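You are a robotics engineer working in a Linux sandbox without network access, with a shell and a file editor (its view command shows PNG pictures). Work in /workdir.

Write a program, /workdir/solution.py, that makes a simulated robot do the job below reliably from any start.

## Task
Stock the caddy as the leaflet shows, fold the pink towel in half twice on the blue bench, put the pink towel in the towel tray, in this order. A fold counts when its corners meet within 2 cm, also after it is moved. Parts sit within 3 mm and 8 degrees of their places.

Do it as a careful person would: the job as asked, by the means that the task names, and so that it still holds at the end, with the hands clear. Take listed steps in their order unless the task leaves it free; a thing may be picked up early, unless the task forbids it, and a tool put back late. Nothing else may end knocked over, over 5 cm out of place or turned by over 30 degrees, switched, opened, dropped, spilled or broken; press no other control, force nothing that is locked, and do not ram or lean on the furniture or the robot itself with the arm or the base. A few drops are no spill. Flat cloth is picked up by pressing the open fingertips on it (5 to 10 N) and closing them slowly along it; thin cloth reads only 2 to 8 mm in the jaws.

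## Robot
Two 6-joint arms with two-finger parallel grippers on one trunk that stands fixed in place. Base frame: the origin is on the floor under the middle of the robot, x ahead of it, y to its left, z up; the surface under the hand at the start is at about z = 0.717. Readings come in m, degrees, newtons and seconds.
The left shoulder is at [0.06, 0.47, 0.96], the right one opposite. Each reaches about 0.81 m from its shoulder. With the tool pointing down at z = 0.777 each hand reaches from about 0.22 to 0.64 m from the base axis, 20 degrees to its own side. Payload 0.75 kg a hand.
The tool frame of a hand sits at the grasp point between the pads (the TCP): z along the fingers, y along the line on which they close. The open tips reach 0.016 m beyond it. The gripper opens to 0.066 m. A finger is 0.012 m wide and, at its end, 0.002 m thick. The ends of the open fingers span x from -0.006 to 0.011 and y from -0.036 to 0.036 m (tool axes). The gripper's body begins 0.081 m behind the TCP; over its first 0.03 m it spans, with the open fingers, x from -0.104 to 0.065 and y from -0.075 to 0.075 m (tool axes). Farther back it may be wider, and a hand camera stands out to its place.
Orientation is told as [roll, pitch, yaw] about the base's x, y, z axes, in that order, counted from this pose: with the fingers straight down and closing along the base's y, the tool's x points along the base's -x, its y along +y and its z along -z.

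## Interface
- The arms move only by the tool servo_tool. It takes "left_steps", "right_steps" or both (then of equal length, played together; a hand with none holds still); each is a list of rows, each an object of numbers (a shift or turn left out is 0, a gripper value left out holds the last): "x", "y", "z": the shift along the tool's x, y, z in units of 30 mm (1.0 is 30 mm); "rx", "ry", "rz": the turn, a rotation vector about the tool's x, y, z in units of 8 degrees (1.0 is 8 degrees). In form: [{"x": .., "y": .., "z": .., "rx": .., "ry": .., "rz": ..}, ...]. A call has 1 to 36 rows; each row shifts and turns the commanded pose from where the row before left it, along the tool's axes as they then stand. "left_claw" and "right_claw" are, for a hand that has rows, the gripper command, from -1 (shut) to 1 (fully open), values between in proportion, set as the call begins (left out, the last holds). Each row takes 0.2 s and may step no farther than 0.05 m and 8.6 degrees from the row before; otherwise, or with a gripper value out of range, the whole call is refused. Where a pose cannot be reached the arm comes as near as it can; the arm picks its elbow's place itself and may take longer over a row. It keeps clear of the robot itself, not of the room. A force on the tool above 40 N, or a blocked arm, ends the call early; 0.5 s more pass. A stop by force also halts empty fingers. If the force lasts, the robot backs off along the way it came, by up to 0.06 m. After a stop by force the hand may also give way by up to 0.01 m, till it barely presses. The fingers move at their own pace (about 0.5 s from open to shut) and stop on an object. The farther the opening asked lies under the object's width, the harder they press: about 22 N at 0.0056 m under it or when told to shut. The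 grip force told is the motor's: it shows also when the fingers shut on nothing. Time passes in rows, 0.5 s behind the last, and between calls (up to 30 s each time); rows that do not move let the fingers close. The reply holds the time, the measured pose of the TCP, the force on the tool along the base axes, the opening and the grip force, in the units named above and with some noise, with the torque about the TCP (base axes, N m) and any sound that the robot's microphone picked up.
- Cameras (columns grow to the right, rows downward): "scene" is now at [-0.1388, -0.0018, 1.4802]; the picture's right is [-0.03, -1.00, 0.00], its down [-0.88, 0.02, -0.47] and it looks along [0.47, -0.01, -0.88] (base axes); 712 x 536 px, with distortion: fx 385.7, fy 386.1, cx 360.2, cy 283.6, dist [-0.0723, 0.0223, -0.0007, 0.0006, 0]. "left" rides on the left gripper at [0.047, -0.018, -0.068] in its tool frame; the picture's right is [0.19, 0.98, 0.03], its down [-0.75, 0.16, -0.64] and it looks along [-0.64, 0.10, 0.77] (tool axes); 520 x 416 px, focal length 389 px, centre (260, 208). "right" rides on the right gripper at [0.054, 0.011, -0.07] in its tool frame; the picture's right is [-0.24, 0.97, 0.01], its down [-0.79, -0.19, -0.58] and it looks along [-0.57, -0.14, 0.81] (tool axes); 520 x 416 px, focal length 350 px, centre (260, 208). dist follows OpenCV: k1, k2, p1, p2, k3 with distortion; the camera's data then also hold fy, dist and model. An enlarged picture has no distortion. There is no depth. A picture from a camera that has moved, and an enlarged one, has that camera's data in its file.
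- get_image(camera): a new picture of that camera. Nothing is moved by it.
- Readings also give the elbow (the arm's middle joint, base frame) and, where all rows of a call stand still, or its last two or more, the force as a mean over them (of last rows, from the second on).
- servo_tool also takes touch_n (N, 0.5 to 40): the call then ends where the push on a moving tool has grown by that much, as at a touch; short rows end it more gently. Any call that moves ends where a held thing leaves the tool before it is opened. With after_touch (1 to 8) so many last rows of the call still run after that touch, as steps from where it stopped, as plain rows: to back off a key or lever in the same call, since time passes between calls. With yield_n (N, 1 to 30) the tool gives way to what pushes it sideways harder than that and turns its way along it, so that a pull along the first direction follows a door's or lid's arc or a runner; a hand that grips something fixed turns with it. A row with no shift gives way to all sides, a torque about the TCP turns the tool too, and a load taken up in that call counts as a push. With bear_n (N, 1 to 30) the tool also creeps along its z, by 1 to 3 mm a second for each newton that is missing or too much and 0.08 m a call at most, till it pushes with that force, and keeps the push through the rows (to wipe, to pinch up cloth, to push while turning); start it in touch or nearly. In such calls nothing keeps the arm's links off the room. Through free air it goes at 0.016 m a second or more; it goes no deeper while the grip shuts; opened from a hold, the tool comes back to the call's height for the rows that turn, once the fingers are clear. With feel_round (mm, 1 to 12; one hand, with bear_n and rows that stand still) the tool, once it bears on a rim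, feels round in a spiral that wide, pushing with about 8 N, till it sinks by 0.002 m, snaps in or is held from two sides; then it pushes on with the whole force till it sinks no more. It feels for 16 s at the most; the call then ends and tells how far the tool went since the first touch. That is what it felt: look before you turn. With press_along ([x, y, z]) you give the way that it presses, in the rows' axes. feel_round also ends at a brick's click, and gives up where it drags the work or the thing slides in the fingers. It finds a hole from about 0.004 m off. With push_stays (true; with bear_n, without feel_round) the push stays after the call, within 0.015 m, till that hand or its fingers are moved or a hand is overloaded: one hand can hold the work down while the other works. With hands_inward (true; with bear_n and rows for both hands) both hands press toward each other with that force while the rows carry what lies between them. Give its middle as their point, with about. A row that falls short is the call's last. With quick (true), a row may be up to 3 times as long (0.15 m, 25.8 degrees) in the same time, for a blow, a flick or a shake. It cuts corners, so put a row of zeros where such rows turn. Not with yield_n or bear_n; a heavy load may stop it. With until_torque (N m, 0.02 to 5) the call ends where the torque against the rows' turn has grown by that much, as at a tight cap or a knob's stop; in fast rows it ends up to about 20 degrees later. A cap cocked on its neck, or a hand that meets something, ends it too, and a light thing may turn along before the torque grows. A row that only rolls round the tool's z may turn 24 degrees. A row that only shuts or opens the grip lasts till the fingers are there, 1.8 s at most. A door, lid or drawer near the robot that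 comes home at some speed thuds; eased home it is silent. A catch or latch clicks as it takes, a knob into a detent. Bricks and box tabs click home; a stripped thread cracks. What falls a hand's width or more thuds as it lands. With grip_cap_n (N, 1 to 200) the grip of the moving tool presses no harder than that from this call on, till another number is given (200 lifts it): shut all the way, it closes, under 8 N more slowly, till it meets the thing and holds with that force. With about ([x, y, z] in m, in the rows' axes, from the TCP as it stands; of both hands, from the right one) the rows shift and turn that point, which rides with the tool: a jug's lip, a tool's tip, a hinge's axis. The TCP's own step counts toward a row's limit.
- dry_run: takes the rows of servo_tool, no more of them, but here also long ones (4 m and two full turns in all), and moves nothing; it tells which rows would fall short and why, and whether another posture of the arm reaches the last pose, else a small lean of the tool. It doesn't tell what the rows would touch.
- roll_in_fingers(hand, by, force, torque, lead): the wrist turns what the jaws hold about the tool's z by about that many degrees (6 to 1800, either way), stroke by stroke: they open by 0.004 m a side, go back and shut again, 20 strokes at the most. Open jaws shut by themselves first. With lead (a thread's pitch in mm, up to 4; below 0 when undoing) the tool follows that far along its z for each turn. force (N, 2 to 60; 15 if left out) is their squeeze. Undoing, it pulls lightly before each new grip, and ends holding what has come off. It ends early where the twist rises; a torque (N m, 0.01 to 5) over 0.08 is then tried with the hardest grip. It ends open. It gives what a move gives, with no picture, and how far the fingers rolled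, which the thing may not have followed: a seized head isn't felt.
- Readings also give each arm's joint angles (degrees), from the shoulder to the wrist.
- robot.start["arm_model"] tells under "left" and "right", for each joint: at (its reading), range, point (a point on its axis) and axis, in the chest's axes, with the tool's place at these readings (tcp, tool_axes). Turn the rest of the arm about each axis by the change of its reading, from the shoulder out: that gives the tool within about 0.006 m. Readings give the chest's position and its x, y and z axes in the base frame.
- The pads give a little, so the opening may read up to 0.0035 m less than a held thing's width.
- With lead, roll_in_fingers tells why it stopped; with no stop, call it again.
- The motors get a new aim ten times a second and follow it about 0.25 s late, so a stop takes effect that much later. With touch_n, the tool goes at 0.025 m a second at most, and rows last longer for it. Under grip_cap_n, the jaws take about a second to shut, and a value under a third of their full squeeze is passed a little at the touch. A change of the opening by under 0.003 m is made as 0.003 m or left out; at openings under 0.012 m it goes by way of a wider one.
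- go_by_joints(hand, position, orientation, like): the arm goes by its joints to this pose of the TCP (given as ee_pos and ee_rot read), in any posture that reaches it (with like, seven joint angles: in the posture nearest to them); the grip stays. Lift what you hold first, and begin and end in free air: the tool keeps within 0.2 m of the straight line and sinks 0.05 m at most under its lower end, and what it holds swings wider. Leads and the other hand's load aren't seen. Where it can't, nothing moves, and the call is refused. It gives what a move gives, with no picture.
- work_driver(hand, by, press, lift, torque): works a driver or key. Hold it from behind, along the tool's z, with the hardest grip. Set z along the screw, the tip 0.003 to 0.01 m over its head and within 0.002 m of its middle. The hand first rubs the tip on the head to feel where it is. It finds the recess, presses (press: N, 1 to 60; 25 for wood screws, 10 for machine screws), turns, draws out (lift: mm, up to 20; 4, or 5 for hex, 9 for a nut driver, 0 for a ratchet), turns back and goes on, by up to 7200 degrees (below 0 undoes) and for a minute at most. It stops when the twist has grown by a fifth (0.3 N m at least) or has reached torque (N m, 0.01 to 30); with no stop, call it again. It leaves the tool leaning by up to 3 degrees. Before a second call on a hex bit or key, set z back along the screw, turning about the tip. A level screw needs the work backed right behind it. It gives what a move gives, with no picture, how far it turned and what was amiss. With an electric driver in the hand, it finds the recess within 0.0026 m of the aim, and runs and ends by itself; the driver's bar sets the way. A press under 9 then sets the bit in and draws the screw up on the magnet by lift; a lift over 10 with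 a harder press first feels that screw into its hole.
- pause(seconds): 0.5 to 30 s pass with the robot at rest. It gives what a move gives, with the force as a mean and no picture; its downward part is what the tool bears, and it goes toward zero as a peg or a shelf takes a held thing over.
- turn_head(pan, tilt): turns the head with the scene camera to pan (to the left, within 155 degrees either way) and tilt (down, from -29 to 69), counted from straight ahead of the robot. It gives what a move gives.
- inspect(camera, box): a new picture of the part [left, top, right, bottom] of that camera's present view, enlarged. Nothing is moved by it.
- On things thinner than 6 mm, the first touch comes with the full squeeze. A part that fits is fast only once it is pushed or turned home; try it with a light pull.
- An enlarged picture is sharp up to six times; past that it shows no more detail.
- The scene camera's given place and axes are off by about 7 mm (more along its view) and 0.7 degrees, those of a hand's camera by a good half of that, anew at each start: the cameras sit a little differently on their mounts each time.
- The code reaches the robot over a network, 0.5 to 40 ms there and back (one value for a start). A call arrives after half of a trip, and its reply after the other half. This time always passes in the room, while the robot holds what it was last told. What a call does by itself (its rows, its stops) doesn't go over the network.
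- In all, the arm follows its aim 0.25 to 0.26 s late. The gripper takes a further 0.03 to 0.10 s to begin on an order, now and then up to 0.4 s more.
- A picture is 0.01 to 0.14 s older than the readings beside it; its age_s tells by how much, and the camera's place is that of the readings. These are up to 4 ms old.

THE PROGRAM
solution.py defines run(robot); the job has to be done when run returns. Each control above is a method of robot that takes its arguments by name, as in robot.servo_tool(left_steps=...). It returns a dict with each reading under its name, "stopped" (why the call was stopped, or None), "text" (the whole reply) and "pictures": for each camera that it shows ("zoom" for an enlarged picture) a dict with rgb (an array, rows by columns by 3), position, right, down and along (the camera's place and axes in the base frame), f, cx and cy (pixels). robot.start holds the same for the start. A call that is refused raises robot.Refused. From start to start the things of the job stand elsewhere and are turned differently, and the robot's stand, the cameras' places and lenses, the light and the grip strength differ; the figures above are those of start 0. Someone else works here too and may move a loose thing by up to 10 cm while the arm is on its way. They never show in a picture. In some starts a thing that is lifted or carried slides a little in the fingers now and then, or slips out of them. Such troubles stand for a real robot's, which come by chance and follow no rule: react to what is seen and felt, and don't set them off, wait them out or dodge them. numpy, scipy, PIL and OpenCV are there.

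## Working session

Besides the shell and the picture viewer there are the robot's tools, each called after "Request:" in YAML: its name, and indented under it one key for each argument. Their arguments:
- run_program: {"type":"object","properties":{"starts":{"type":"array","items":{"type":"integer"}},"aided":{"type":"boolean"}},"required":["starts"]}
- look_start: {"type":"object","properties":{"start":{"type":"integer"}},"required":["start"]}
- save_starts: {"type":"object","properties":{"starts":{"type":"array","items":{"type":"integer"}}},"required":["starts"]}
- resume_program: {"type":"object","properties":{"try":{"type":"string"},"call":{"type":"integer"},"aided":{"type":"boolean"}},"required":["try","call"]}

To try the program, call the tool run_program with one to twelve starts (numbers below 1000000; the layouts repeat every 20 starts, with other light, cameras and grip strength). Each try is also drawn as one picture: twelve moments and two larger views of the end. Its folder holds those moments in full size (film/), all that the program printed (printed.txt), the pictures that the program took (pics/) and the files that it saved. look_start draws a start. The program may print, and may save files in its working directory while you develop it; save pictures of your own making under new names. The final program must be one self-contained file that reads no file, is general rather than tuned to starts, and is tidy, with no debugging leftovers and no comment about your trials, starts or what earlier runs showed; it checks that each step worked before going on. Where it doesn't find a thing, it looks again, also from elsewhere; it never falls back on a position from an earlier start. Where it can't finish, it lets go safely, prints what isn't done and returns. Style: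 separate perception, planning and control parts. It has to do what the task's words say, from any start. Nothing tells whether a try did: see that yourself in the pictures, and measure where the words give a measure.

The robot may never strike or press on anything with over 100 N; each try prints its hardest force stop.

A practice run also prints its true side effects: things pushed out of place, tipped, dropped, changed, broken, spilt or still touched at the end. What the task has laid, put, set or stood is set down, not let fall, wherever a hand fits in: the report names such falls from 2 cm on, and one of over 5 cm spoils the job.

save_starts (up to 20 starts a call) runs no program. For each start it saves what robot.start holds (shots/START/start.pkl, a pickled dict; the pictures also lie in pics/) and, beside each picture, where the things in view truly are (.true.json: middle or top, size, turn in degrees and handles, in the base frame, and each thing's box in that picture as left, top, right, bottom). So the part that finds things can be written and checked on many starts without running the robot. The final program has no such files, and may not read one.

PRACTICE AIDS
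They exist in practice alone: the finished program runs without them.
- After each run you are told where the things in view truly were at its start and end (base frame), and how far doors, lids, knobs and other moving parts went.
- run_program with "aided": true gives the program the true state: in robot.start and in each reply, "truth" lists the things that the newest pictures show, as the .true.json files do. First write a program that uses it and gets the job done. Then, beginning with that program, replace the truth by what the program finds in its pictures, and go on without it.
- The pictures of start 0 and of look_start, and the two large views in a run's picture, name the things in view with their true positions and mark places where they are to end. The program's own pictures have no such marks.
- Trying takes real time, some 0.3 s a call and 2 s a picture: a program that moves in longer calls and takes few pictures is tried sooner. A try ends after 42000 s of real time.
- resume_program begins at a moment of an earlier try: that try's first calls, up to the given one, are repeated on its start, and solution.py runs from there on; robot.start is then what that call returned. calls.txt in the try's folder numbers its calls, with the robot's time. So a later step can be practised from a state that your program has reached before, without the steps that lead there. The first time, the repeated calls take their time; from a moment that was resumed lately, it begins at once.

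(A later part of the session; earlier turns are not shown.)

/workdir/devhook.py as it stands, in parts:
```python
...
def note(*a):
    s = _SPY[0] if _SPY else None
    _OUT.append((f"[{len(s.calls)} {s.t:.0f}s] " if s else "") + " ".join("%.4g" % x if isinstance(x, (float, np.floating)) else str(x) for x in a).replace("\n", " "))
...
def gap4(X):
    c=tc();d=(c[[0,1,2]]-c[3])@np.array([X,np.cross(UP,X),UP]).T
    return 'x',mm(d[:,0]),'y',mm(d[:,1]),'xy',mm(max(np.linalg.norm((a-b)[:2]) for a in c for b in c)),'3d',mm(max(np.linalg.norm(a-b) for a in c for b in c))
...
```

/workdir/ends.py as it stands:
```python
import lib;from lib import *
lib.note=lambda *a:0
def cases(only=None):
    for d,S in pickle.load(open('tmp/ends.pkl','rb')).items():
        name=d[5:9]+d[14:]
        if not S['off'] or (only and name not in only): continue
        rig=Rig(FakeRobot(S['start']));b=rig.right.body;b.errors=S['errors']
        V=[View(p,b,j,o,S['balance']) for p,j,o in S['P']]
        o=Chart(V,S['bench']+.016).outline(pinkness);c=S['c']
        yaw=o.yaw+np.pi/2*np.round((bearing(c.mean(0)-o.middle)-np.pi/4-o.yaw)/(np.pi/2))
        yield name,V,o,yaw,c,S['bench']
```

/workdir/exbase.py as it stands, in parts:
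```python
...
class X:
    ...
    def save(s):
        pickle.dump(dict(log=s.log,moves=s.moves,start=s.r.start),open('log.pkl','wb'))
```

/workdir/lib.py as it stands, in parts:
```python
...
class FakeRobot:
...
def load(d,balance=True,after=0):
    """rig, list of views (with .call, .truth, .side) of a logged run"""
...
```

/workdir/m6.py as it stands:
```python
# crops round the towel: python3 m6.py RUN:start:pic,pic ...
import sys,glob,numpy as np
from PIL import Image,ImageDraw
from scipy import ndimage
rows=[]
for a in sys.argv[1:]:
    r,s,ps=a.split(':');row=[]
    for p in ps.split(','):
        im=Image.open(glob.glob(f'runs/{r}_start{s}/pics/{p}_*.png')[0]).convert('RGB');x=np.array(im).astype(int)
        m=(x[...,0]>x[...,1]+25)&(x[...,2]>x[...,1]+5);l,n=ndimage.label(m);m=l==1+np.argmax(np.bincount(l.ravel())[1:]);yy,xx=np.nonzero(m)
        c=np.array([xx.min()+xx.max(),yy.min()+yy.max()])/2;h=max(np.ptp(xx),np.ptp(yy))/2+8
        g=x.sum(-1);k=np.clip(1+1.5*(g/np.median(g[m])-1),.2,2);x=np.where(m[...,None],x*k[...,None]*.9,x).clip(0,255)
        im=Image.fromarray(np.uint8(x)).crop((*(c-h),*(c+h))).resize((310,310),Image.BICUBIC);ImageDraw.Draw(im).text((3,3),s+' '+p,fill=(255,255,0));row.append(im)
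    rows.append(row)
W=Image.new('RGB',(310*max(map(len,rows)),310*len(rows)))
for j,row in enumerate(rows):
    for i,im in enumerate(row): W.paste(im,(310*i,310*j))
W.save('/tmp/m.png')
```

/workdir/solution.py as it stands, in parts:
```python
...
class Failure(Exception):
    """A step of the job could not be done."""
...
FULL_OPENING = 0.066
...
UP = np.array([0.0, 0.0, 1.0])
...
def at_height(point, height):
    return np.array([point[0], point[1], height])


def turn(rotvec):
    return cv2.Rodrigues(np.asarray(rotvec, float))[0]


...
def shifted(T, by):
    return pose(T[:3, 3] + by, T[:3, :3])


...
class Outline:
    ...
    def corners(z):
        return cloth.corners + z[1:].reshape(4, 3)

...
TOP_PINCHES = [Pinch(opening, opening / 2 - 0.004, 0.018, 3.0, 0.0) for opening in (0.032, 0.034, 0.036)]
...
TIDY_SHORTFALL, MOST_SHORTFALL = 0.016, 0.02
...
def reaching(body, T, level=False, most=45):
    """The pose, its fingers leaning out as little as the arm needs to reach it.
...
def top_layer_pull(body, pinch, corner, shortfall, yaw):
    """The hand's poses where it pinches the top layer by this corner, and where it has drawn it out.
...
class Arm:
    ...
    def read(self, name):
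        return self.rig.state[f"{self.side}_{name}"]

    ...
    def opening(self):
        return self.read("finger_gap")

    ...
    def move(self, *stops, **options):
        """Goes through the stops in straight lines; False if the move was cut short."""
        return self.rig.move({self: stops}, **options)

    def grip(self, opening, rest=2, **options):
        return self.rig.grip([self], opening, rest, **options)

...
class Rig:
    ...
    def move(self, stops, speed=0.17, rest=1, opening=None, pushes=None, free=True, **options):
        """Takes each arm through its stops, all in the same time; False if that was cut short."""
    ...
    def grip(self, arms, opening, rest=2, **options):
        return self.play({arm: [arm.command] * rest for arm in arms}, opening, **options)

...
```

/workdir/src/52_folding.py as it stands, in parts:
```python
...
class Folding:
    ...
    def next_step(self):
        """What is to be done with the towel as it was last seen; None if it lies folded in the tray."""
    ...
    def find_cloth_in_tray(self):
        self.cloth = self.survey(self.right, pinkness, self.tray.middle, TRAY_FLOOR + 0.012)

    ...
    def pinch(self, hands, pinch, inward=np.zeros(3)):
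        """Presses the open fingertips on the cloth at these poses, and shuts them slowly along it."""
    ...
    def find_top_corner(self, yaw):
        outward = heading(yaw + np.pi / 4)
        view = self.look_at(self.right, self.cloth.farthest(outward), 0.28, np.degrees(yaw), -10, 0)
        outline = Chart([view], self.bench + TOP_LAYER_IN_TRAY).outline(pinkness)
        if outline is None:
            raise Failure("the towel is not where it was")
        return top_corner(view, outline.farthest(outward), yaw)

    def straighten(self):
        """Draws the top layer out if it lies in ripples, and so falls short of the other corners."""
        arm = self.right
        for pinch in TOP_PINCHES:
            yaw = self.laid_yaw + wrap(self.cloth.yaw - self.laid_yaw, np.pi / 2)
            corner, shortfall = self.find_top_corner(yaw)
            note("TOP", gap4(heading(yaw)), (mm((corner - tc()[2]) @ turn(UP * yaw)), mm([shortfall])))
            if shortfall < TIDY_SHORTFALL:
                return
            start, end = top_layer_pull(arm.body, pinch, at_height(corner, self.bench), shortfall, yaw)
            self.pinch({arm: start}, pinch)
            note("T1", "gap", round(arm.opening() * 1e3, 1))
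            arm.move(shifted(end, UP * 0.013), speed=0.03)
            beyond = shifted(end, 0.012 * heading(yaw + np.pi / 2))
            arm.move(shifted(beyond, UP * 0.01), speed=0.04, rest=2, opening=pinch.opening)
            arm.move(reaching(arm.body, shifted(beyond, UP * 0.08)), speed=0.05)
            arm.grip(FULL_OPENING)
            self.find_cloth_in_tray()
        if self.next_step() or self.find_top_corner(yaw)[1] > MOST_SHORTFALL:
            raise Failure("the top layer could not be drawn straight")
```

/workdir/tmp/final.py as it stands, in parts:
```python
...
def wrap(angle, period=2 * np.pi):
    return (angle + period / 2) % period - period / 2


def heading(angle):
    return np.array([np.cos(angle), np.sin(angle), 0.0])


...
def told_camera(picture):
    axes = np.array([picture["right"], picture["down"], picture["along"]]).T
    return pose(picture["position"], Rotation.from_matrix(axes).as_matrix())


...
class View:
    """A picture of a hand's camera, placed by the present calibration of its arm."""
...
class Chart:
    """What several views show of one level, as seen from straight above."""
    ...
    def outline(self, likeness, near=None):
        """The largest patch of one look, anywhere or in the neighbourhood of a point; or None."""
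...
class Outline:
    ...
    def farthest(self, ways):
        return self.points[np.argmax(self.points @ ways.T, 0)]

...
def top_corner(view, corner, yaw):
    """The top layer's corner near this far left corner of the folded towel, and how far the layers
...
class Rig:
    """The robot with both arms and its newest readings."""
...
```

View /workdir/runs/096_start146/film.png

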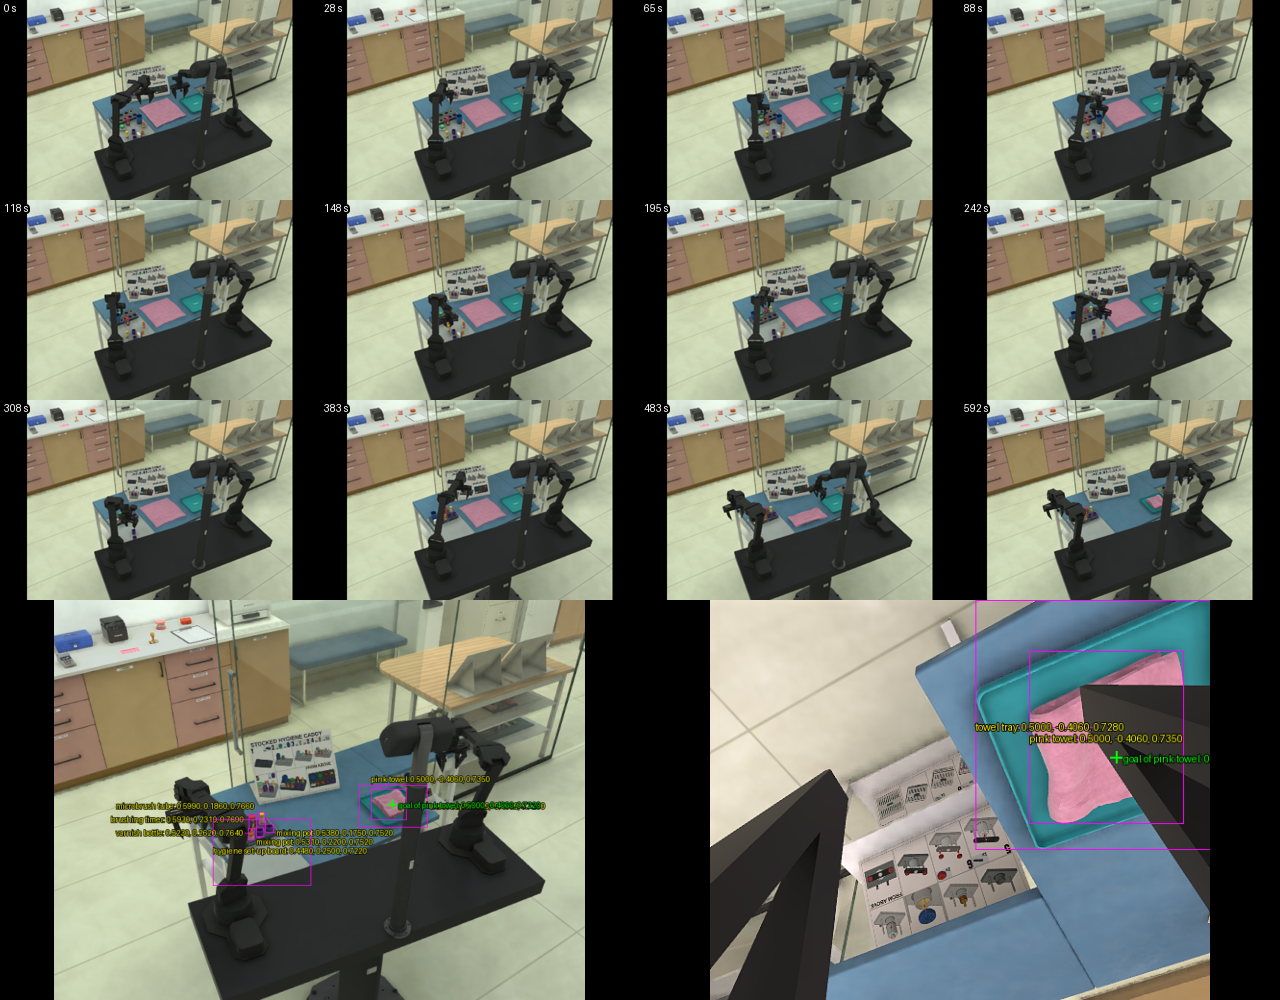

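```bash
cd /workdir && cat > m7.py <<'E'
# last look at the caddy and at the towel for each start of a run
import sys,glob,json,numpy as np
from PIL import Image,ImageDraw
D=sorted(glob.glob(f'runs/{sys.argv[1]}_start*'));W=Image.new('RGB',(325*5,260*2*((len(D)+4)//5)))
for i,d in enumerate(D):
    P=sorted(glob.glob(d+'/pics/*.png'));first=[k for k,p in enumerate(P) if 'right' in p and '/000_' not in p][0]
    def aim(p):
        j=json.load(open(p[:-3]+'json'));e,a=np.array(j['position']),np.array(j['along']);return e+a*(.73-e[2])/a[2]
    L=[p for p in P[:first] if 'left' in p];y0=aim(L[-4])[1];c=[p for p in L[:-5] if aim(p)[1]>y0+.22][-1]
    for r,p in enumerate((c,P[-2])):
        im=Image.open(p).convert('RGB').resize((325,260),Image.LANCZOS);ImageDraw.Draw(im).text((3,3),d[14:]+' '+p.split('/')[-1],fill=(255,255,0));W.paste(im,(325*(i%5),260*(2*(i//5)+r)))
W.save('/tmp/m.png')
E
python3 m7.py 096
```

```text
(no output)
```

View /tmp/m.png

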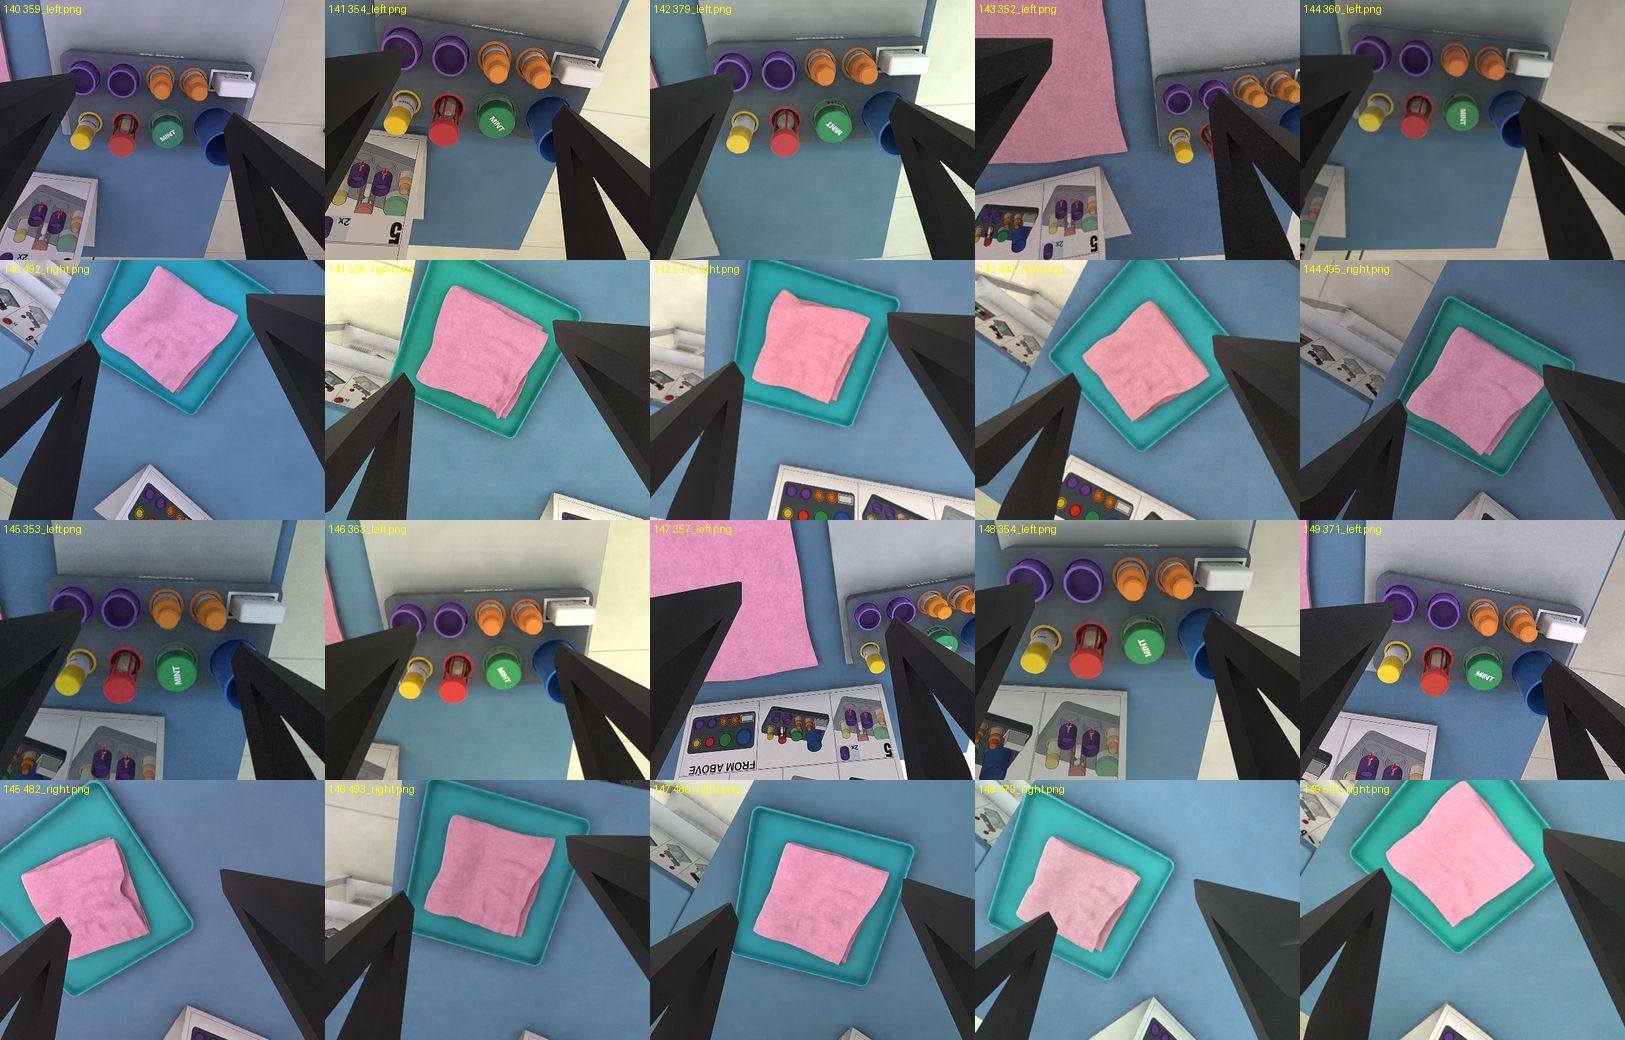

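```bash
cd /workdir && cmp solution.py tmp/final_096.py
```

```text
(no output)
```

Request:
run_program:
  starts: [150,151,152,153,154,155,156,157,158,159]

```text
start 150: the program ran to its end; ended at 592 s after 447 calls; force stops 0; side effects: none; picture: runs/097_start150/film.png
truly, at the start (base frame, m): mouthwash beaker middle [0.431, 0.282, 0.764], turned -89.0 degrees; polish tub middle [0.447, 0.37, 0.75], turned 130.0 degrees; brushing timer middle [0.362, 0.453, 0.763], turned 148.0 degrees; microbrush tube middle [0.357, 0.41, 0.76], turned -146.0 degrees; mixing pot middle [0.256, 0.431, 0.747], turned 135.0 degrees; mixing pot middle [0.288, 0.29, 0.747], turned 65.0 degrees; varnish bottle middle [0.321, 0.364, 0.758], turned 122.0 degrees; varnish bottle middle [0.281, 0.329, 0.758], turned -166.0 degrees; floss dispenser middle [0.391, 0.444, 0.751], turned -107.0 degrees; pink towel middle [0.462, 0.03, 0.724], its own corners [[0.304, 0.185, 0.724], [0.308, -0.117, 0.726], [0.612, -0.119, 0.724], [0.608, 0.183, 0.724]], 100% lying open; blue bench top [0.587, 0.028, 0.721], turned -89.0 degrees; towel tray top [0.587, -0.275, 0.725], turned -85.0 degrees; hygiene set-up board middle [0.435, 0.36, 0.725], turned -89.0 degrees; hygiene caddy middle [0.548, 0.362, 0.741], turned -89.0 degrees
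truly, at the end (base frame, m): mouthwash beaker middle [0.57, 0.436, 0.771], turned -58.0 degrees; polish tub middle [0.573, 0.376, 0.757], turned 131.0 degrees; brushing timer middle [0.577, 0.325, 0.77], turned 118.0 degrees; microbrush tube middle [0.577, 0.28, 0.768], turned 147.0 degrees; mixing pot middle [0.519, 0.278, 0.754], turned 56.0 degrees; mixing pot middle [0.518, 0.321, 0.754], turned 126.0 degrees; varnish bottle middle [0.515, 0.4, 0.766], turned 162.0 degrees; varnish bottle middle [0.515, 0.362, 0.766], turned 165.0 degrees; floss dispenser middle [0.51, 0.442, 0.759], turned -90.0 degrees; pink towel middle [0.587, -0.276, 0.739], its own corners [[0.656, -0.204, 0.734], [0.645, -0.197, 0.74], [0.65, -0.209, 0.745], [0.657, -0.202, 0.728]], 26% lying open; blue bench top [0.587, 0.028, 0.721], turned -89.0 degrees; towel tray top [0.587, -0.275, 0.725], turned -85.0 degrees; hygiene set-up board middle [0.435, 0.36, 0.725], turned -89.0 degrees; hygiene caddy middle [0.548, 0.362, 0.741], turned -89.0 degrees

start 151: the program ran to its end; ended at 584 s after 448 calls; force stops 0; side effects: none; picture: runs/097_start151/film.png
truly, at the start (base frame, m): mouthwash beaker middle [0.489, 0.267, 0.756], turned -99.0 degrees; polish tub middle [0.53, 0.44, 0.741], turned 136.0 degrees; brushing timer middle [0.468, 0.371, 0.755], turned -67.0 degrees; microbrush tube middle [0.477, 0.468, 0.752], turned 24.0 degrees; mixing pot middle [0.383, 0.471, 0.738], turned -112.0 degrees; mixing pot middle [0.363, 0.281, 0.738], turned -83.0 degrees; varnish bottle middle [0.423, 0.375, 0.75], turned -24.0 degrees; varnish bottle middle [0.424, 0.277, 0.75], turned -99.0 degrees; floss dispenser middle [0.375, 0.384, 0.743], turned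 -85.0 degrees; pink towel middle [0.477, 0.018, 0.714], its own corners [[0.348, 0.198, 0.714], [0.3, -0.1, 0.716], [0.599, -0.154, 0.714], [0.647, 0.145, 0.714]], 100% lying open; blue bench top [0.599, -0.005, 0.712], turned -99.0 degrees; towel tray top [0.449, -0.337, 0.716], turned -100.0 degrees; hygiene set-up board middle [0.506, 0.348, 0.716], turned -99.0 degrees; hygiene caddy middle [0.61, 0.332, 0.732], turned -99.0 degrees
truly, at the end (base frame, m): mouthwash beaker middle [0.645, 0.406, 0.764], turned -78.0 degrees; polish tub middle [0.638, 0.342, 0.749], turned 146.0 degrees; brushing timer middle [0.632, 0.289, 0.763], turned -97.0 degrees; microbrush tube middle [0.625, 0.242, 0.76], turned 4.0 degrees; mixing pot middle [0.564, 0.25, 0.746], turned -61.0 degrees; mixing pot middle [0.57, 0.296, 0.746], turned -15.0 degrees; varnish bottle middle [0.582, 0.378, 0.758], turned 56.0 degrees; varnish bottle middle [0.576, 0.338, 0.758], turned -19.0 degrees; floss dispenser middle [0.585, 0.421, 0.751], turned -100.0 degrees; pink towel middle [0.457, -0.331, 0.728], its own corners [[0.547, -0.286, 0.724], [0.543, -0.278, 0.729], [0.543, -0.291, 0.736], [0.544, -0.289, 0.718]], 27% lying open; blue bench top [0.599, -0.005, 0.712], turned -99.0 degrees; towel tray top [0.449, -0.337, 0.716], turned -100.0 degrees; towel tray middle [0.449, -0.337, 0.722], turned -100.0 degrees; hygiene set-up board middle [0.506, 0.348, 0.716], turned -99.0 degrees

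start 152: the program ran to its end; ended at 580 s after 436 calls; force stops 0; side effects: none; picture: runs/097_start152/film.png
truly, at the start (base frame, m): mouthwash beaker middle [0.45, 0.2, 0.756], turned -89.0 degrees; polish tub middle [0.441, 0.383, 0.74], turned 134.0 degrees; brushing timer middle [0.406, 0.274, 0.755], turned 62.0 degrees; microbrush tube middle [0.35, 0.375, 0.752], turned -81.0 degrees; mixing pot middle [0.297, 0.303, 0.737], turned 12.0 degrees; mixing pot middle [0.335, 0.212, 0.737], turned -79.0 degrees; varnish bottle middle [0.349, 0.298, 0.75], turned -125.0 degrees; varnish bottle middle [0.383, 0.198, 0.75], turned -89.0 degrees; floss dispenser middle [0.459, 0.295, 0.742], turned -85.0 degrees; pink towel middle [0.482, -0.05, 0.713], its own corners [[0.323, 0.104, 0.713], [0.329, -0.198, 0.714], [0.632, -0.198, 0.713], [0.627, 0.104, 0.713]], 100% lying open; blue bench top [0.607, -0.052, 0.71], turned -89.0 degrees; hygiene set-up board middle [0.453, 0.279, 0.714], turned -89.0 degrees; hygiene caddy middle [0.559, 0.282, 0.731], turned -89.0 degrees; towel tray middle [0.501, -0.331, 0.721], turned -90.0 degrees
truly, at the end (base frame, m): mouthwash beaker middle [0.583, 0.366, 0.765], turned -57.0 degrees; polish tub middle [0.588, 0.298, 0.749], turned 126.0 degrees; brushing timer middle [0.592, 0.24, 0.764], turned 58.0 degrees; microbrush tube middle [0.593, 0.19, 0.761], turned -121.0 degrees; mixing pot middle [0.526, 0.187, 0.746], turned -33.0 degrees; mixing pot middle [0.525, 0.236, 0.746], turned 2.0 degrees; varnish bottle middle [0.522, 0.282, 0.759], turned -175.0 degrees; varnish bottle middle [0.52, 0.325, 0.759], turned 22.0 degrees; floss dispenser middle [0.516, 0.372, 0.751],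 turned -89.0 degrees; pink towel middle [0.503, -0.32, 0.727], its own corners [[0.577, -0.256, 0.723], [0.57, -0.253, 0.728], [0.569, -0.259, 0.734], [0.575, -0.261, 0.717]], 25% lying open; blue bench top [0.607, -0.052, 0.71], turned -89.0 degrees; towel tray middle [0.501, -0.331, 0.721], turned -90.0 degrees; hygiene set-up board middle [0.453, 0.279, 0.714], turned -89.0 degrees

start 153: the program ran to its end; ended at 587 s after 448 calls; force stops 0; side effects: none; picture: runs/097_start153/film.png
truly, at the start (base frame, m): mouthwash beaker middle [0.448, 0.167, 0.77], turned -85.0 degrees; polish tub middle [0.419, 0.34, 0.754], turned 130.0 degrees; brushing timer middle [0.338, 0.342, 0.769], turned -54.0 degrees; microbrush tube middle [0.355, 0.302, 0.766], turned -30.0 degrees; mixing pot middle [0.294, 0.336, 0.751], turned -23.0 degrees; mixing pot middle [0.306, 0.175, 0.751], turned -157.0 degrees; varnish bottle middle [0.356, 0.257, 0.764], turned -39.0 degrees; varnish bottle middle [0.425, 0.247, 0.764], turned -85.0 degrees; floss dispenser middle [0.317, 0.215, 0.756], turned 147.0 degrees; pink towel middle [0.496, -0.073, 0.726], its own corners [[0.327, 0.07, 0.726], [0.352, -0.231, 0.728], [0.655, -0.212, 0.726], [0.63, 0.09, 0.726]], 100% lying open; blue bench top [0.62, -0.067, 0.723], turned -85.0 degrees; towel tray top [0.488, -0.42, 0.727], turned -86.0 degrees; hygiene set-up board middle [0.445, 0.253, 0.728], turned -85.0 degrees; hygiene caddy middle [0.552, 0.263, 0.745], turned -85.0 degrees
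truly, at the end (base frame, m): mouthwash beaker middle [0.57, 0.348, 0.779], turned -58.0 degrees; polish tub middle [0.579, 0.281, 0.763], turned 126.0 degrees; brushing timer middle [0.587, 0.224, 0.778], turned -58.0 degrees; microbrush tube middle [0.592, 0.175, 0.774], turned -144.0 degrees; mixing pot middle [0.526, 0.167, 0.76], turned -66.0 degrees; mixing pot middle [0.522, 0.215, 0.76], turned -50.0 degrees; varnish bottle middle [0.515, 0.261, 0.772], turned -83.0 degrees; varnish bottle middle [0.511, 0.304, 0.772], turned 19.0 degrees; floss dispenser middle [0.504, 0.35, 0.765], turned -85.0 degrees; pink towel middle [0.484, -0.418, 0.741], its own corners [[0.546, -0.34, 0.736], [0.542, -0.342, 0.742], [0.547, -0.346, 0.746], [0.549, -0.343, 0.73]], 26% lying open; blue bench top [0.62, -0.067, 0.723], turned -85.0 degrees; towel tray top [0.488, -0.42, 0.727], turned -86.0 degrees; towel tray middle [0.488, -0.42, 0.734], turned -86.0 degrees; hygiene set-up board middle [0.445, 0.253, 0.728], turned -85.0 degrees

start 154: the program ran to its end; ended at 576 s after 439 calls; force stops 0; side effects: none; picture: runs/097_start154/film.png
truly, at the start (base frame, m): mouthwash beaker middle [0.45, 0.255, 0.766], turned -83.0 degrees; polish tub middle [0.443, 0.421, 0.75], turned -3.0 degrees; brushing timer middle [0.421, 0.363, 0.765], turned 175.0 degrees; microbrush tube middle [0.369, 0.429, 0.762], turned 104.0 degrees; mixing pot middle [0.297, 0.424, 0.747], turned 100.0 degrees; mixing pot middle [0.335, 0.224, 0.747], turned 64.0 degrees; varnish bottle middle [0.344, 0.329, 0.76], turned 165.0 degrees; varnish bottle middle [0.377, 0.246, 0.76], turned -83.0 degrees; floss dispenser middle [0.288, 0.287, 0.752], turned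 54.0 degrees; pink towel middle [0.505, 0.011, 0.722], its own corners [[0.332, 0.15, 0.722], [0.366, -0.151, 0.723], [0.668, -0.124, 0.722], [0.635, 0.177, 0.722]], 100% lying open; blue bench top [0.629, 0.02, 0.719], turned -83.0 degrees; towel tray top [0.567, -0.314, 0.723], turned -80.0 degrees; hygiene set-up board middle [0.446, 0.336, 0.723], turned -83.0 degrees; hygiene caddy middle [0.561, 0.349, 0.74], turned -83.0 degrees; towel tray middle [0.567, -0.314, 0.728], turned -80.0 degrees
truly, at the end (base frame, m): mouthwash beaker middle [0.577, 0.436, 0.775], turned -56.0 degrees; polish tub middle [0.589, 0.368, 0.759], turned -97.0 degrees; brushing timer middle [0.597, 0.31, 0.774], turned 160.0 degrees; microbrush tube middle [0.603, 0.259, 0.77], turned 89.0 degrees; mixing pot middle [0.537, 0.251, 0.755], turned 24.0 degrees; mixing pot middle [0.531, 0.3, 0.755], turned 159.0 degrees; varnish bottle middle [0.519, 0.389, 0.768], turned -70.0 degrees; varnish bottle middle [0.524, 0.346, 0.768], turned -158.0 degrees; floss dispenser middle [0.51, 0.435, 0.761], turned 96.0 degrees; pink towel middle [0.571, -0.312, 0.735], its own corners [[0.645, -0.243, 0.731], [0.632, -0.24, 0.737], [0.638, -0.25, 0.743], [0.642, -0.244, 0.726]], 25% lying open; blue bench top [0.629, 0.02, 0.719], turned -83.0 degrees; towel tray top [0.567, -0.314, 0.723], turned -80.0 degrees; hygiene set-up board middle [0.446, 0.336, 0.723], turned -83.0 degrees; hygiene caddy middle [0.561, 0.349, 0.74], turned -83.0 degrees; towel tray middle [0.567, -0.314, 0.728], turned -80.0 degrees

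start 155: the program ran to its end; ended at 609 s after 476 calls; force stops 0; side effects: none; picture: runs/097_start155/film.png
truly, at the start (base frame, m): mouthwash beaker middle [0.478, 0.239, 0.766], turned -93.0 degrees; polish tub middle [0.447, 0.402, 0.752], turned 108.0 degrees; brushing timer middle [0.502, 0.309, 0.765], turned -172.0 degrees; microbrush tube middle [0.514, 0.362, 0.762], turned -27.0 degrees; mixing pot middle [0.367, 0.376, 0.749], turned 179.0 degrees; mixing pot middle [0.341, 0.258, 0.749], turned -159.0 degrees; varnish bottle middle [0.407, 0.331, 0.76], turned -87.0 degrees; varnish bottle middle [0.343, 0.442, 0.76], turned -34.0 degrees; floss dispenser middle [0.341, 0.346, 0.753], turned -48.0 degrees; pink towel middle [0.491, -0.01, 0.726], its own corners [[0.344, 0.156, 0.726], [0.326, -0.145, 0.727], [0.629, -0.17, 0.726], [0.647, 0.132, 0.726]], 100% lying open; blue bench top [0.615, -0.021, 0.723], turned -93.0 degrees; towel tray top [0.498, -0.347, 0.727], turned -84.0 degrees; hygiene set-up board middle [0.487, 0.321, 0.727], turned -93.0 degrees; hygiene caddy middle [0.593, 0.315, 0.743], turned -93.0 degrees; towel tray middle [0.498, -0.347, 0.734], turned -84.0 degrees
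truly, at the end (base frame, m): mouthwash beaker middle [0.62, 0.389, 0.774], turned -65.0 degrees; polish tub middle [0.62, 0.327, 0.759], turned 104.0 degrees; brushing timer middle [0.619, 0.275, 0.773], turned 165.0 degrees; microbrush tube middle [0.617, 0.229, 0.77], turned -1.0 degrees; mixing pot middle [0.558, 0.276, 0.756], turned -98.0 degrees; mixing pot middle [0.556, 0.231, 0.756], turned -63.0 degrees; varnish bottle middle [0.561, 0.357, 0.768], turned -8.0 degrees; varnish bottle middle [0.559, 0.317, 0.768], turned -118.0 degrees; floss dispenser middle [0.56, 0.399, 0.761], turned -93.0 degrees; pink towel middle [0.502, -0.347, 0.741], its own corners [[0.568, -0.269, 0.736], [0.569, -0.27, 0.742], [0.576, -0.287, 0.749], [0.567, -0.278, 0.73]], 27% lying open; blue bench top [0.615, -0.021, 0.723], turned -93.0 degrees; towel tray top [0.498, -0.347, 0.727], turned -84.0 degrees; towel tray middle [0.498, -0.347, 0.734], turned -84.0 degrees; hygiene set-up board middle [0.487, 0.321, 0.727], turned -93.0 degrees; hygiene caddy middle [0.593, 0.315, 0.743], turned -93.0 degrees

start 156: the program ran to its end; ended at 667 s after 503 calls; force stops 0; side effects: none; picture: runs/097_start156/film.png
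truly, at the start (base frame, m): mouthwash beaker middle [0.447, 0.243, 0.767], turned -92.0 degrees; polish tub middle [0.456, 0.429, 0.751], turned -87.0 degrees; brushing timer middle [0.401, 0.336, 0.765], turned 27.0 degrees; microbrush tube middle [0.4, 0.417, 0.762], turned -144.0 degrees; mixing pot middle [0.308, 0.429, 0.748], turned 29.0 degrees; mixing pot middle [0.318, 0.263, 0.748], turned -139.0 degrees; varnish bottle middle [0.354, 0.423, 0.76], turned -133.0 degrees; varnish bottle middle [0.356, 0.37, 0.76], turned 160.0 degrees; floss dispenser middle [0.303, 0.337, 0.753], turned 98.0 degrees; pink towel middle [0.463, -0.003, 0.725], its own corners [[0.314, 0.162, 0.725], [0.299, -0.14, 0.726], [0.602, -0.161, 0.725], [0.617, 0.141, 0.725]], 100% lying open; blue bench top [0.587, -0.013, 0.722], turned -92.0 degrees; towel tray top [0.434, -0.321, 0.726], turned -132.0 degrees; hygiene set-up board middle [0.456, 0.328, 0.726], turned -92.0 degrees; hygiene caddy middle [0.575, 0.323, 0.742], turned -92.0 degrees; towel tray middle [0.434, -0.321, 0.732], turned -132.0 degrees; caddy leaflet middle [0.743, -0.106, 0.862], turned -93.0 degrees
truly, at the end (base frame, m): mouthwash beaker middle [0.603, 0.402, 0.775], turned -63.0 degrees; polish tub middle [0.603, 0.336, 0.759], turned -98.0 degrees; brushing timer middle [0.603, 0.281, 0.774], turned 16.0 degrees; microbrush tube middle [0.602, 0.232, 0.771], turned -156.0 degrees; mixing pot middle [0.537, 0.234, 0.756], turned -53.0 degrees; mixing pot middle [0.539, 0.281, 0.756], turned -41.0 degrees; varnish bottle middle [0.54, 0.325, 0.769], turned 146.0 degrees; varnish bottle middle [0.541, 0.367, 0.769], turned -172.0 degrees; floss dispenser middle [0.54, 0.411, 0.761], turned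 87.0 degrees; pink towel middle [0.413, -0.302, 0.74], its own corners [[0.401, -0.209, 0.734], [0.367, -0.21, 0.747], [0.383, -0.207, 0.751], [0.397, -0.214, 0.729]], 27% lying open; blue bench top [0.587, -0.013, 0.722], turned -92.0 degrees; towel tray top [0.434, -0.321, 0.726], turned -132.0 degrees; towel tray middle [0.434, -0.321, 0.732], turned -132.0 degrees; hygiene set-up board middle [0.456, 0.328, 0.726], turned -92.0 degrees; hygiene caddy middle [0.575, 0.323, 0.742], turned -92.0 degrees
Stopped because the top layer could not be drawn straight: the towel is not in the tray.

start 157: the program ran to its end; ended at 583 s after 448 calls; force stops 0; side effects: none; picture: runs/097_start157/film.png
truly, at the start (base frame, m): mouthwash beaker middle [0.453, 0.275, 0.764], turned -91.0 degrees; polish tub middle [0.444, 0.45, 0.749], turned -71.0 degrees; brushing timer middle [0.454, 0.393, 0.763], turned -136.0 degrees; microbrush tube middle [0.331, 0.305, 0.76], turned 155.0 degrees; mixing pot middle [0.299, 0.429, 0.746], turned 151.0 degrees; mixing pot middle [0.314, 0.346, 0.746], turned -38.0 degrees; varnish bottle middle [0.382, 0.392, 0.758], turned 13.0 degrees; varnish bottle middle [0.435, 0.355, 0.758], turned 16.0 degrees; floss dispenser middle [0.318, 0.395, 0.751], turned 21.0 degrees; pink towel middle [0.474, 0.028, 0.723], its own corners [[0.322, 0.189, 0.723], [0.315, -0.113, 0.725], [0.618, -0.126, 0.723], [0.625, 0.176, 0.723]], 100% lying open; blue bench top [0.599, 0.021, 0.72], turned -91.0 degrees; towel tray top [0.511, -0.298, 0.724], turned -105.0 degrees; hygiene set-up board middle [0.459, 0.359, 0.724], turned -91.0 degrees; hygiene caddy middle [0.564, 0.357, 0.74], turned -91.0 degrees; towel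 tray middle [0.511, -0.298, 0.73], turned -105.0 degrees
truly, at the end (base frame, m): mouthwash beaker middle [0.589, 0.434, 0.772], turned -61.0 degrees; polish tub middle [0.591, 0.37, 0.757], turned -32.0 degrees; brushing timer middle [0.592, 0.317, 0.771], turned -179.0 degrees; microbrush tube middle [0.592, 0.27, 0.768], turned -125.0 degrees; mixing pot middle [0.53, 0.27, 0.754], turned -139.0 degrees; mixing pot middle [0.53, 0.315, 0.754], turned 0.0 degrees; varnish bottle middle [0.53, 0.358, 0.766], turned -67.0 degrees; varnish bottle middle [0.53, 0.399, 0.766], turned 105.0 degrees; floss dispenser middle [0.528, 0.442, 0.759], turned 88.0 degrees; pink towel middle [0.518, -0.295, 0.737], its own corners [[0.608, -0.26, 0.733], [0.605, -0.255, 0.738], [0.606, -0.262, 0.743], [0.61, -0.266, 0.727]], 26% lying open; blue bench top [0.599, 0.021, 0.72], turned -91.0 degrees; towel tray top [0.511, -0.298, 0.724], turned -105.0 degrees; hygiene set-up board middle [0.459, 0.359, 0.724], turned -91.0 degrees; hygiene caddy middle [0.564, 0.357, 0.74], turned -91.0 degrees; towel tray middle [0.511, -0.298, 0.73], turned -105.0 degrees

start 158: the program ran to its end; ended at 624 s after 453 calls; force stops 0; side effects: none; picture: runs/097_start158/film.png
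truly, at the start (base frame, m): mouthwash beaker middle [0.498, 0.259, 0.757], turned -96.0 degrees; polish tub middle [0.508, 0.4, 0.743], turned 95.0 degrees; brushing timer middle [0.521, 0.332, 0.756], turned 154.0 degrees; microbrush tube middle [0.403, 0.347, 0.754], turned 105.0 degrees; mixing pot middle [0.38, 0.434, 0.74], turned 142.0 degrees; mixing pot middle [0.34, 0.307, 0.74], turned 101.0 degrees; varnish bottle middle [0.456, 0.41, 0.752], turned 54.0 degrees; varnish bottle middle [0.423, 0.268, 0.752], turned -96.0 degrees; floss dispenser middle [0.345, 0.367, 0.745], turned 125.0 degrees; pink towel middle [0.496, 0.004, 0.718], its own corners [[0.359, 0.179, 0.718], [0.323, -0.122, 0.719], [0.624, -0.163, 0.718], [0.66, 0.137, 0.718]], 100% lying open; blue bench top [0.619, -0.014, 0.715], turned -96.0 degrees; towel tray top [0.465, -0.328, 0.72], turned -84.0 degrees; hygiene set-up board middle [0.511, 0.335, 0.719], turned -96.0 degrees; hygiene caddy middle [0.628, 0.322, 0.735], turned -96.0 degrees; towel tray middle [0.465, -0.328, 0.726], turned -84.0 degrees
truly, at the end (base frame, m): mouthwash beaker middle [0.658, 0.393, 0.765], turned -72.0 degrees; polish tub middle [0.655, 0.332, 0.751], turned 99.0 degrees; brushing timer middle [0.652, 0.281, 0.764], turned 137.0 degrees; microbrush tube middle [0.647, 0.237, 0.761], turned 89.0 degrees; mixing pot middle [0.592, 0.285, 0.748], turned -144.0 degrees; mixing pot middle [0.587, 0.242, 0.748], turned 155.0 degrees; varnish bottle middle [0.595, 0.326, 0.759], turned -14.0 degrees; floss dispenser middle [0.601, 0.406, 0.753], turned 83.0 degrees; pink towel middle [0.466, -0.306, 0.732], its own corners [[0.546, -0.246, 0.728], [0.537, -0.24, 0.734], [0.539, -0.249, 0.74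], [0.545, -0.248, 0.722]], 27% lying open; blue bench top [0.619, -0.014, 0.715], turned -96.0 degrees; towel tray top [0.465, -0.328, 0.72], turned -84.0 degrees; towel tray middle [0.465, -0.328, 0.726], turned -84.0 degrees; hygiene set-up board middle [0.511, 0.335, 0.719], turned -96.0 degrees

start 159: the program ran to its end; ended at 658 s after 496 calls; force stops 0; side effects: none; picture: runs/097_start159/film.png
truly, at the start (base frame, m): mouthwash beaker middle [0.44, 0.272, 0.769], turned -86.0 degrees; polish tub middle [0.357, 0.426, 0.755], turned -86.0 degrees; brushing timer middle [0.423, 0.332, 0.768], turned -26.0 degrees; microbrush tube middle [0.427, 0.421, 0.766], turned -171.0 degrees; mixing pot middle [0.295, 0.433, 0.753], turned -43.0 degrees; mixing pot middle [0.28, 0.392, 0.753], turned 55.0 degrees; varnish bottle middle [0.369, 0.384, 0.764], turned -30.0 degrees; varnish bottle middle [0.368, 0.267, 0.764], turned -86.0 degrees; floss dispenser middle [0.295, 0.326, 0.757], turned 138.0 degrees; pink towel middle [0.483, 0.021, 0.732], its own corners [[0.317, 0.167, 0.731], [0.347, -0.134, 0.737], [0.638, -0.121, 0.731], [0.62, 0.181, 0.731]], 100% lying open; blue bench top [0.607, 0.025, 0.728], turned -86.0 degrees; towel tray top [0.454, -0.232, 0.732], turned -107.0 degrees; hygiene set-up board middle [0.439, 0.349, 0.732], turned -86.0 degrees; towel tray middle [0.454, -0.232, 0.738], turned -107.0 degrees; hygiene caddy middle [0.553, 0.357, 0.747], turned -86.0 degrees
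truly, at the end (base frame, m): mouthwash beaker middle [0.57, 0.431, 0.777], turned -61.0 degrees; polish tub middle [0.577, 0.371, 0.763], turned -43.0 degrees; brushing timer middle [0.582, 0.321, 0.776], turned -53.0 degrees; microbrush tube middle [0.585, 0.278, 0.773], turned -179.0 degrees; mixing pot middle [0.527, 0.273, 0.76], turned -120.0 degrees; mixing pot middle [0.525, 0.315, 0.76], turned 78.0 degrees; varnish bottle middle [0.518, 0.393, 0.771], turned 63.0 degrees; varnish bottle middle [0.52, 0.355, 0.771], turned -143.0 degrees; floss dispenser middle [0.512, 0.433, 0.765], turned 94.0 degrees; pink towel middle [0.464, -0.253, 0.745], its own corners [[0.523, -0.171, 0.74], [0.528, -0.17, 0.746], [0.533, -0.184, 0.755], [0.525, -0.18, 0.735]], 27% lying open; blue bench top [0.607, 0.025, 0.728], turned -86.0 degrees; towel tray top [0.455, -0.26, 0.732], turned -89.0 degrees; hygiene set-up board middle [0.439, 0.349, 0.732], turned -86.0 degrees; hygiene caddy middle [0.553, 0.357, 0.747], turned -86.0 degrees; towel tray middle [0.455, -0.26, 0.738], turned -89.0 degrees
```

```bash
cd /workdir && cat >> score_more.py <<'E'
D.update({
150:[[0.656,-0.204,0.734],[0.645,-0.197,0.74],[0.65,-0.209,0.745],[0.657,-0.202,0.728]],
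151:[[0.547,-0.286,0.724],[0.543,-0.278,0.729],[0.543,-0.291,0.736],[0.544,-0.289,0.718]],
152:[[0.577,-0.256,0.723],[0.57,-0.253,0.728],[0.569,-0.259,0.734],[0.575,-0.261,0.717]],
153:[[0.546,-0.34,0.736],[0.542,-0.342,0.742],[0.547,-0.346,0.746],[0.549,-0.343,0.73]],
154:[[0.645,-0.243,0.731],[0.632,-0.24,0.737],[0.638,-0.25,0.743],[0.642,-0.244,0.726]],
155:[[0.568,-0.269,0.736],[0.569,-0.27,0.742],[0.576,-0.287,0.749],[0.567,-0.278,0.73]],
156:[[0.401,-0.209,0.734],[0.367,-0.21,0.747],[0.383,-0.207,0.751],[0.397,-0.214,0.729]],
157:[[0.608,-0.26,0.733],[0.605,-0.255,0.738],[0.606,-0.262,0.743],[0.61,-0.266,0.727]],
158:[[0.546,-0.246,0.728],[0.537,-0.24,0.734],[0.539,-0.249,0.74],[0.545,-0.248,0.722]],
159:[[0.523,-0.171,0.74],[0.528,-0.17,0.746],[0.533,-0.184,0.755],[0.525,-0.18,0.735]],
})
E
python3 score.py 150; for s in 150 151 152 153 154 155 156 157 158 159; do echo -n "$s: "; tail -75 runs/097_start$s/calls.txt | awk '{printf "%s", substr($4,1,1)}'; echo; done; P=$(ls runs/097_start156/pics | grep png | tail -12 | cut -c1-3 | tr '\n' ' '); echo $P; set -- $P; python3 m6.py 097:156:$2,$3,$6,$9,${12}
```

```text
150 from above 13.0  in space 19.7 01:14 02:13 03: 6 12:14 13:18 23:20
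151 from above 13.0  in space 18.1 01:10 02:14 03: 7 12:15 13:16 23:18
152 from above 9.4  in space 18.1 01: 9 02:14 03: 8 12: 9 13:14 23:18
153 from above 7.1  in space 16.4 01: 7 02:12 03: 7 12: 8 13:14 23:16
154 from above 13.3  in space 18.5 01:15 02:16 03: 6 12:13 13:15 23:18
155 from above 19.7  in space 23.6 01: 6 02:24 03:11 12:20 13:15 23:23
156 from above 34.0  in space 36.4 01:36 02:25 03: 8 12:17 13:35 23:27
157 from above 12.1  in space 17.0 01: 8 02:10 03: 9 12: 9 13:16 23:17
158 from above 11.3  in space 19.0 01:12 02:14 03: 6 12:11 13:16 23:19
159 from above 16.4  in space 22.2 01: 8 02:22 03:10 12:17 13:15 23:22
150: ssssssggsssssssgsgsgssssssssssssgssssssssssgsgsgsgsgsssssssssssssssssgsgsgs
151: sggsssssssgsgsgssssssssssssssgssssssssssgsgsgsgsgsgssssssssssssssssssgsgsgs
152: ssssssggsssssssgsgsgssssssssssssgssssssssssgsgsgsgsgsssssssssssssssssgsgsgs
153: ssggsssssssgsgsgsgssssssssssssgssssssssssgsgsgsgsgsgsssssssssssssssssgsgsgs
154: sssssggsssssssgsgsgssssssssssssgssssssssssgsgsgsgsgssssssssssssssssssgsgsgs
155: sssggsssssssgsgsgssssssssssssgssssssssssgsgsgsgsgsgssssssssssssssssssgsgsgs
156: ssssssssssssssgsgsgssssssssssssssgsgsgssssssssssssssgsgsgssssssssssssssgsgs
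157: ssssssggsssssssgsgsgssssssssssssgssssssssssgsgsgsgsgsssssssssssssssssgsgsgs
158: ssssssggsssssssgsgsgssssssssssssgssssssssssgsgsgsgsgsssssssssssssssssgsgsgs
159: sssssssssssgssssssssssgsgsgsgsgsgsssssssssssssssssgsgsgssssssssssssssgsgsgs
467 486 488 490 506 508 510 526 528 530 546 548
```

View /tmp/m.png

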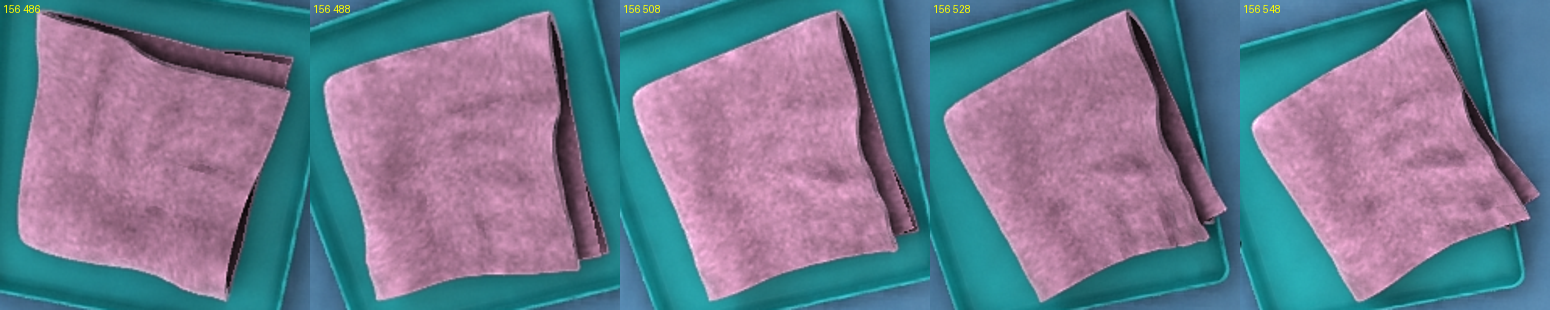

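```bash
cd /workdir && cat > an64.py <<'E'
# shortfall in the corner looks of unaided runs, with the told camera
from ends import *
import sys
from PIL import Image
S=next(iter(pickle.load(open('tmp/ends.pkl','rb')).values()));body=Rig(FakeRobot(S['start'])).right.body
for a in sys.argv[1:]:
    r,s,bench,yaw0,ps=a.split(':');bench=float(bench);P=sorted(glob.glob(f'runs/{r}_start{s}/pics/*right.png'));out=[]
    for k in ps.split(','):
        p=json.load(open(P[-int(k)][:-3]+'json'));p['rgb']=np.array(Image.open(P[-int(k)]).convert('RGB'))
        v=View(p,body,np.zeros(6)+.5,.066,np.ones(3));v.camera=told_camera(p);v.clear=np.ones_like(v.clear)
        o=Chart([v],bench+.024).outline(pinkness);y=np.radians(float(yaw0));y+=wrap(o.yaw-y,np.pi/2)
        out.append((round(np.degrees(y)),round(top_corner(v,o.farthest(heading(y+np.pi/4)),y)[1]*1e3,1)))
    print(s,out)
E
python3 an64.py 097:156:.722:48:9,6,3 097:159:.728:0:4,1 096:141:.714:0:4,1 096:149:.715:0:4,1 097:155:.723:6:1 096:140:.717:9:1 096:144:.721:0:1
```

```text
156 [(45, np.float64(19.2)), (54, np.float64(13.6)), (63, np.float64(20.3))]
159 [(6, np.float64(17.0)), (8, np.float64(12.3))]
141 [(-6, np.float64(15.7)), (-1, np.float64(11.1))]
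149 [(-8, np.float64(18.5)), (-4, 0.0)]
155 [(0, np.float64(14.9))]
140 [(-7, np.float64(6.8))]
144 [(-9, np.float64(15.7))]
```

```bash
cd /workdir && cp -r src tmp/src_096 && cat > e.py <<'E'
s=open('src/52_folding.py').read();s=s[:s.index('    def straighten')]+'''    def straighten(self):
        """Draws the top layer out if it lies in ripples, and so falls short of the other corners.

        A pull may shift the other layers too, so it is repeated only while the fold is amiss."""
        pinches, tolerated = list(TOP_PINCHES), TIDY_SHORTFALL
        while True:
            yaw = self.laid_yaw + wrap(self.cloth.yaw - self.laid_yaw, np.pi / 2)
            corner, shortfall = self.find_top_corner(yaw)
            note("TOP", gap4(heading(yaw)), (mm((corner - tc()[2]) @ turn(UP * yaw)), mm([shortfall])))
            if shortfall < tolerated:
                return
            if not pinches:
                raise Failure("the top layer could not be drawn straight")
            self.draw_out(pinches.pop(0), at_height(corner, self.bench), shortfall, yaw)
            tolerated = MOST_SHORTFALL

    def draw_out(self, pinch, corner, shortfall, yaw):
        arm = self.right
        start, end = top_layer_pull(arm.body, pinch, corner, shortfall, yaw)
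        self.pinch({arm: start}, pinch)
        note("T1", "gap", round(arm.opening() * 1e3, 1))
        arm.move(shifted(end, UP * 0.013), speed=0.03)
        beyond = shifted(end, 0.012 * heading(yaw + np.pi / 2))
        arm.move(shifted(beyond, UP * 0.01), speed=0.04, rest=2, opening=pinch.opening)
        arm.move(reaching(arm.body, shifted(beyond, UP * 0.08)), speed=0.05)
        arm.grip(FULL_OPENING)
        self.find_cloth_in_tray()
        if self.next_step():
            raise Failure("the towel came along with its top layer")


'''
open('src/52_folding.py','w').write(s)
E
python3 e.py && python3 mkfinal.py && cp solution.py tmp/final_098.py && diff tmp/final_096.py solution.py | grep -c '^[<>]'
```

```text
unused ['__init__']
undefined set()
2578 lines; long: []
37
```

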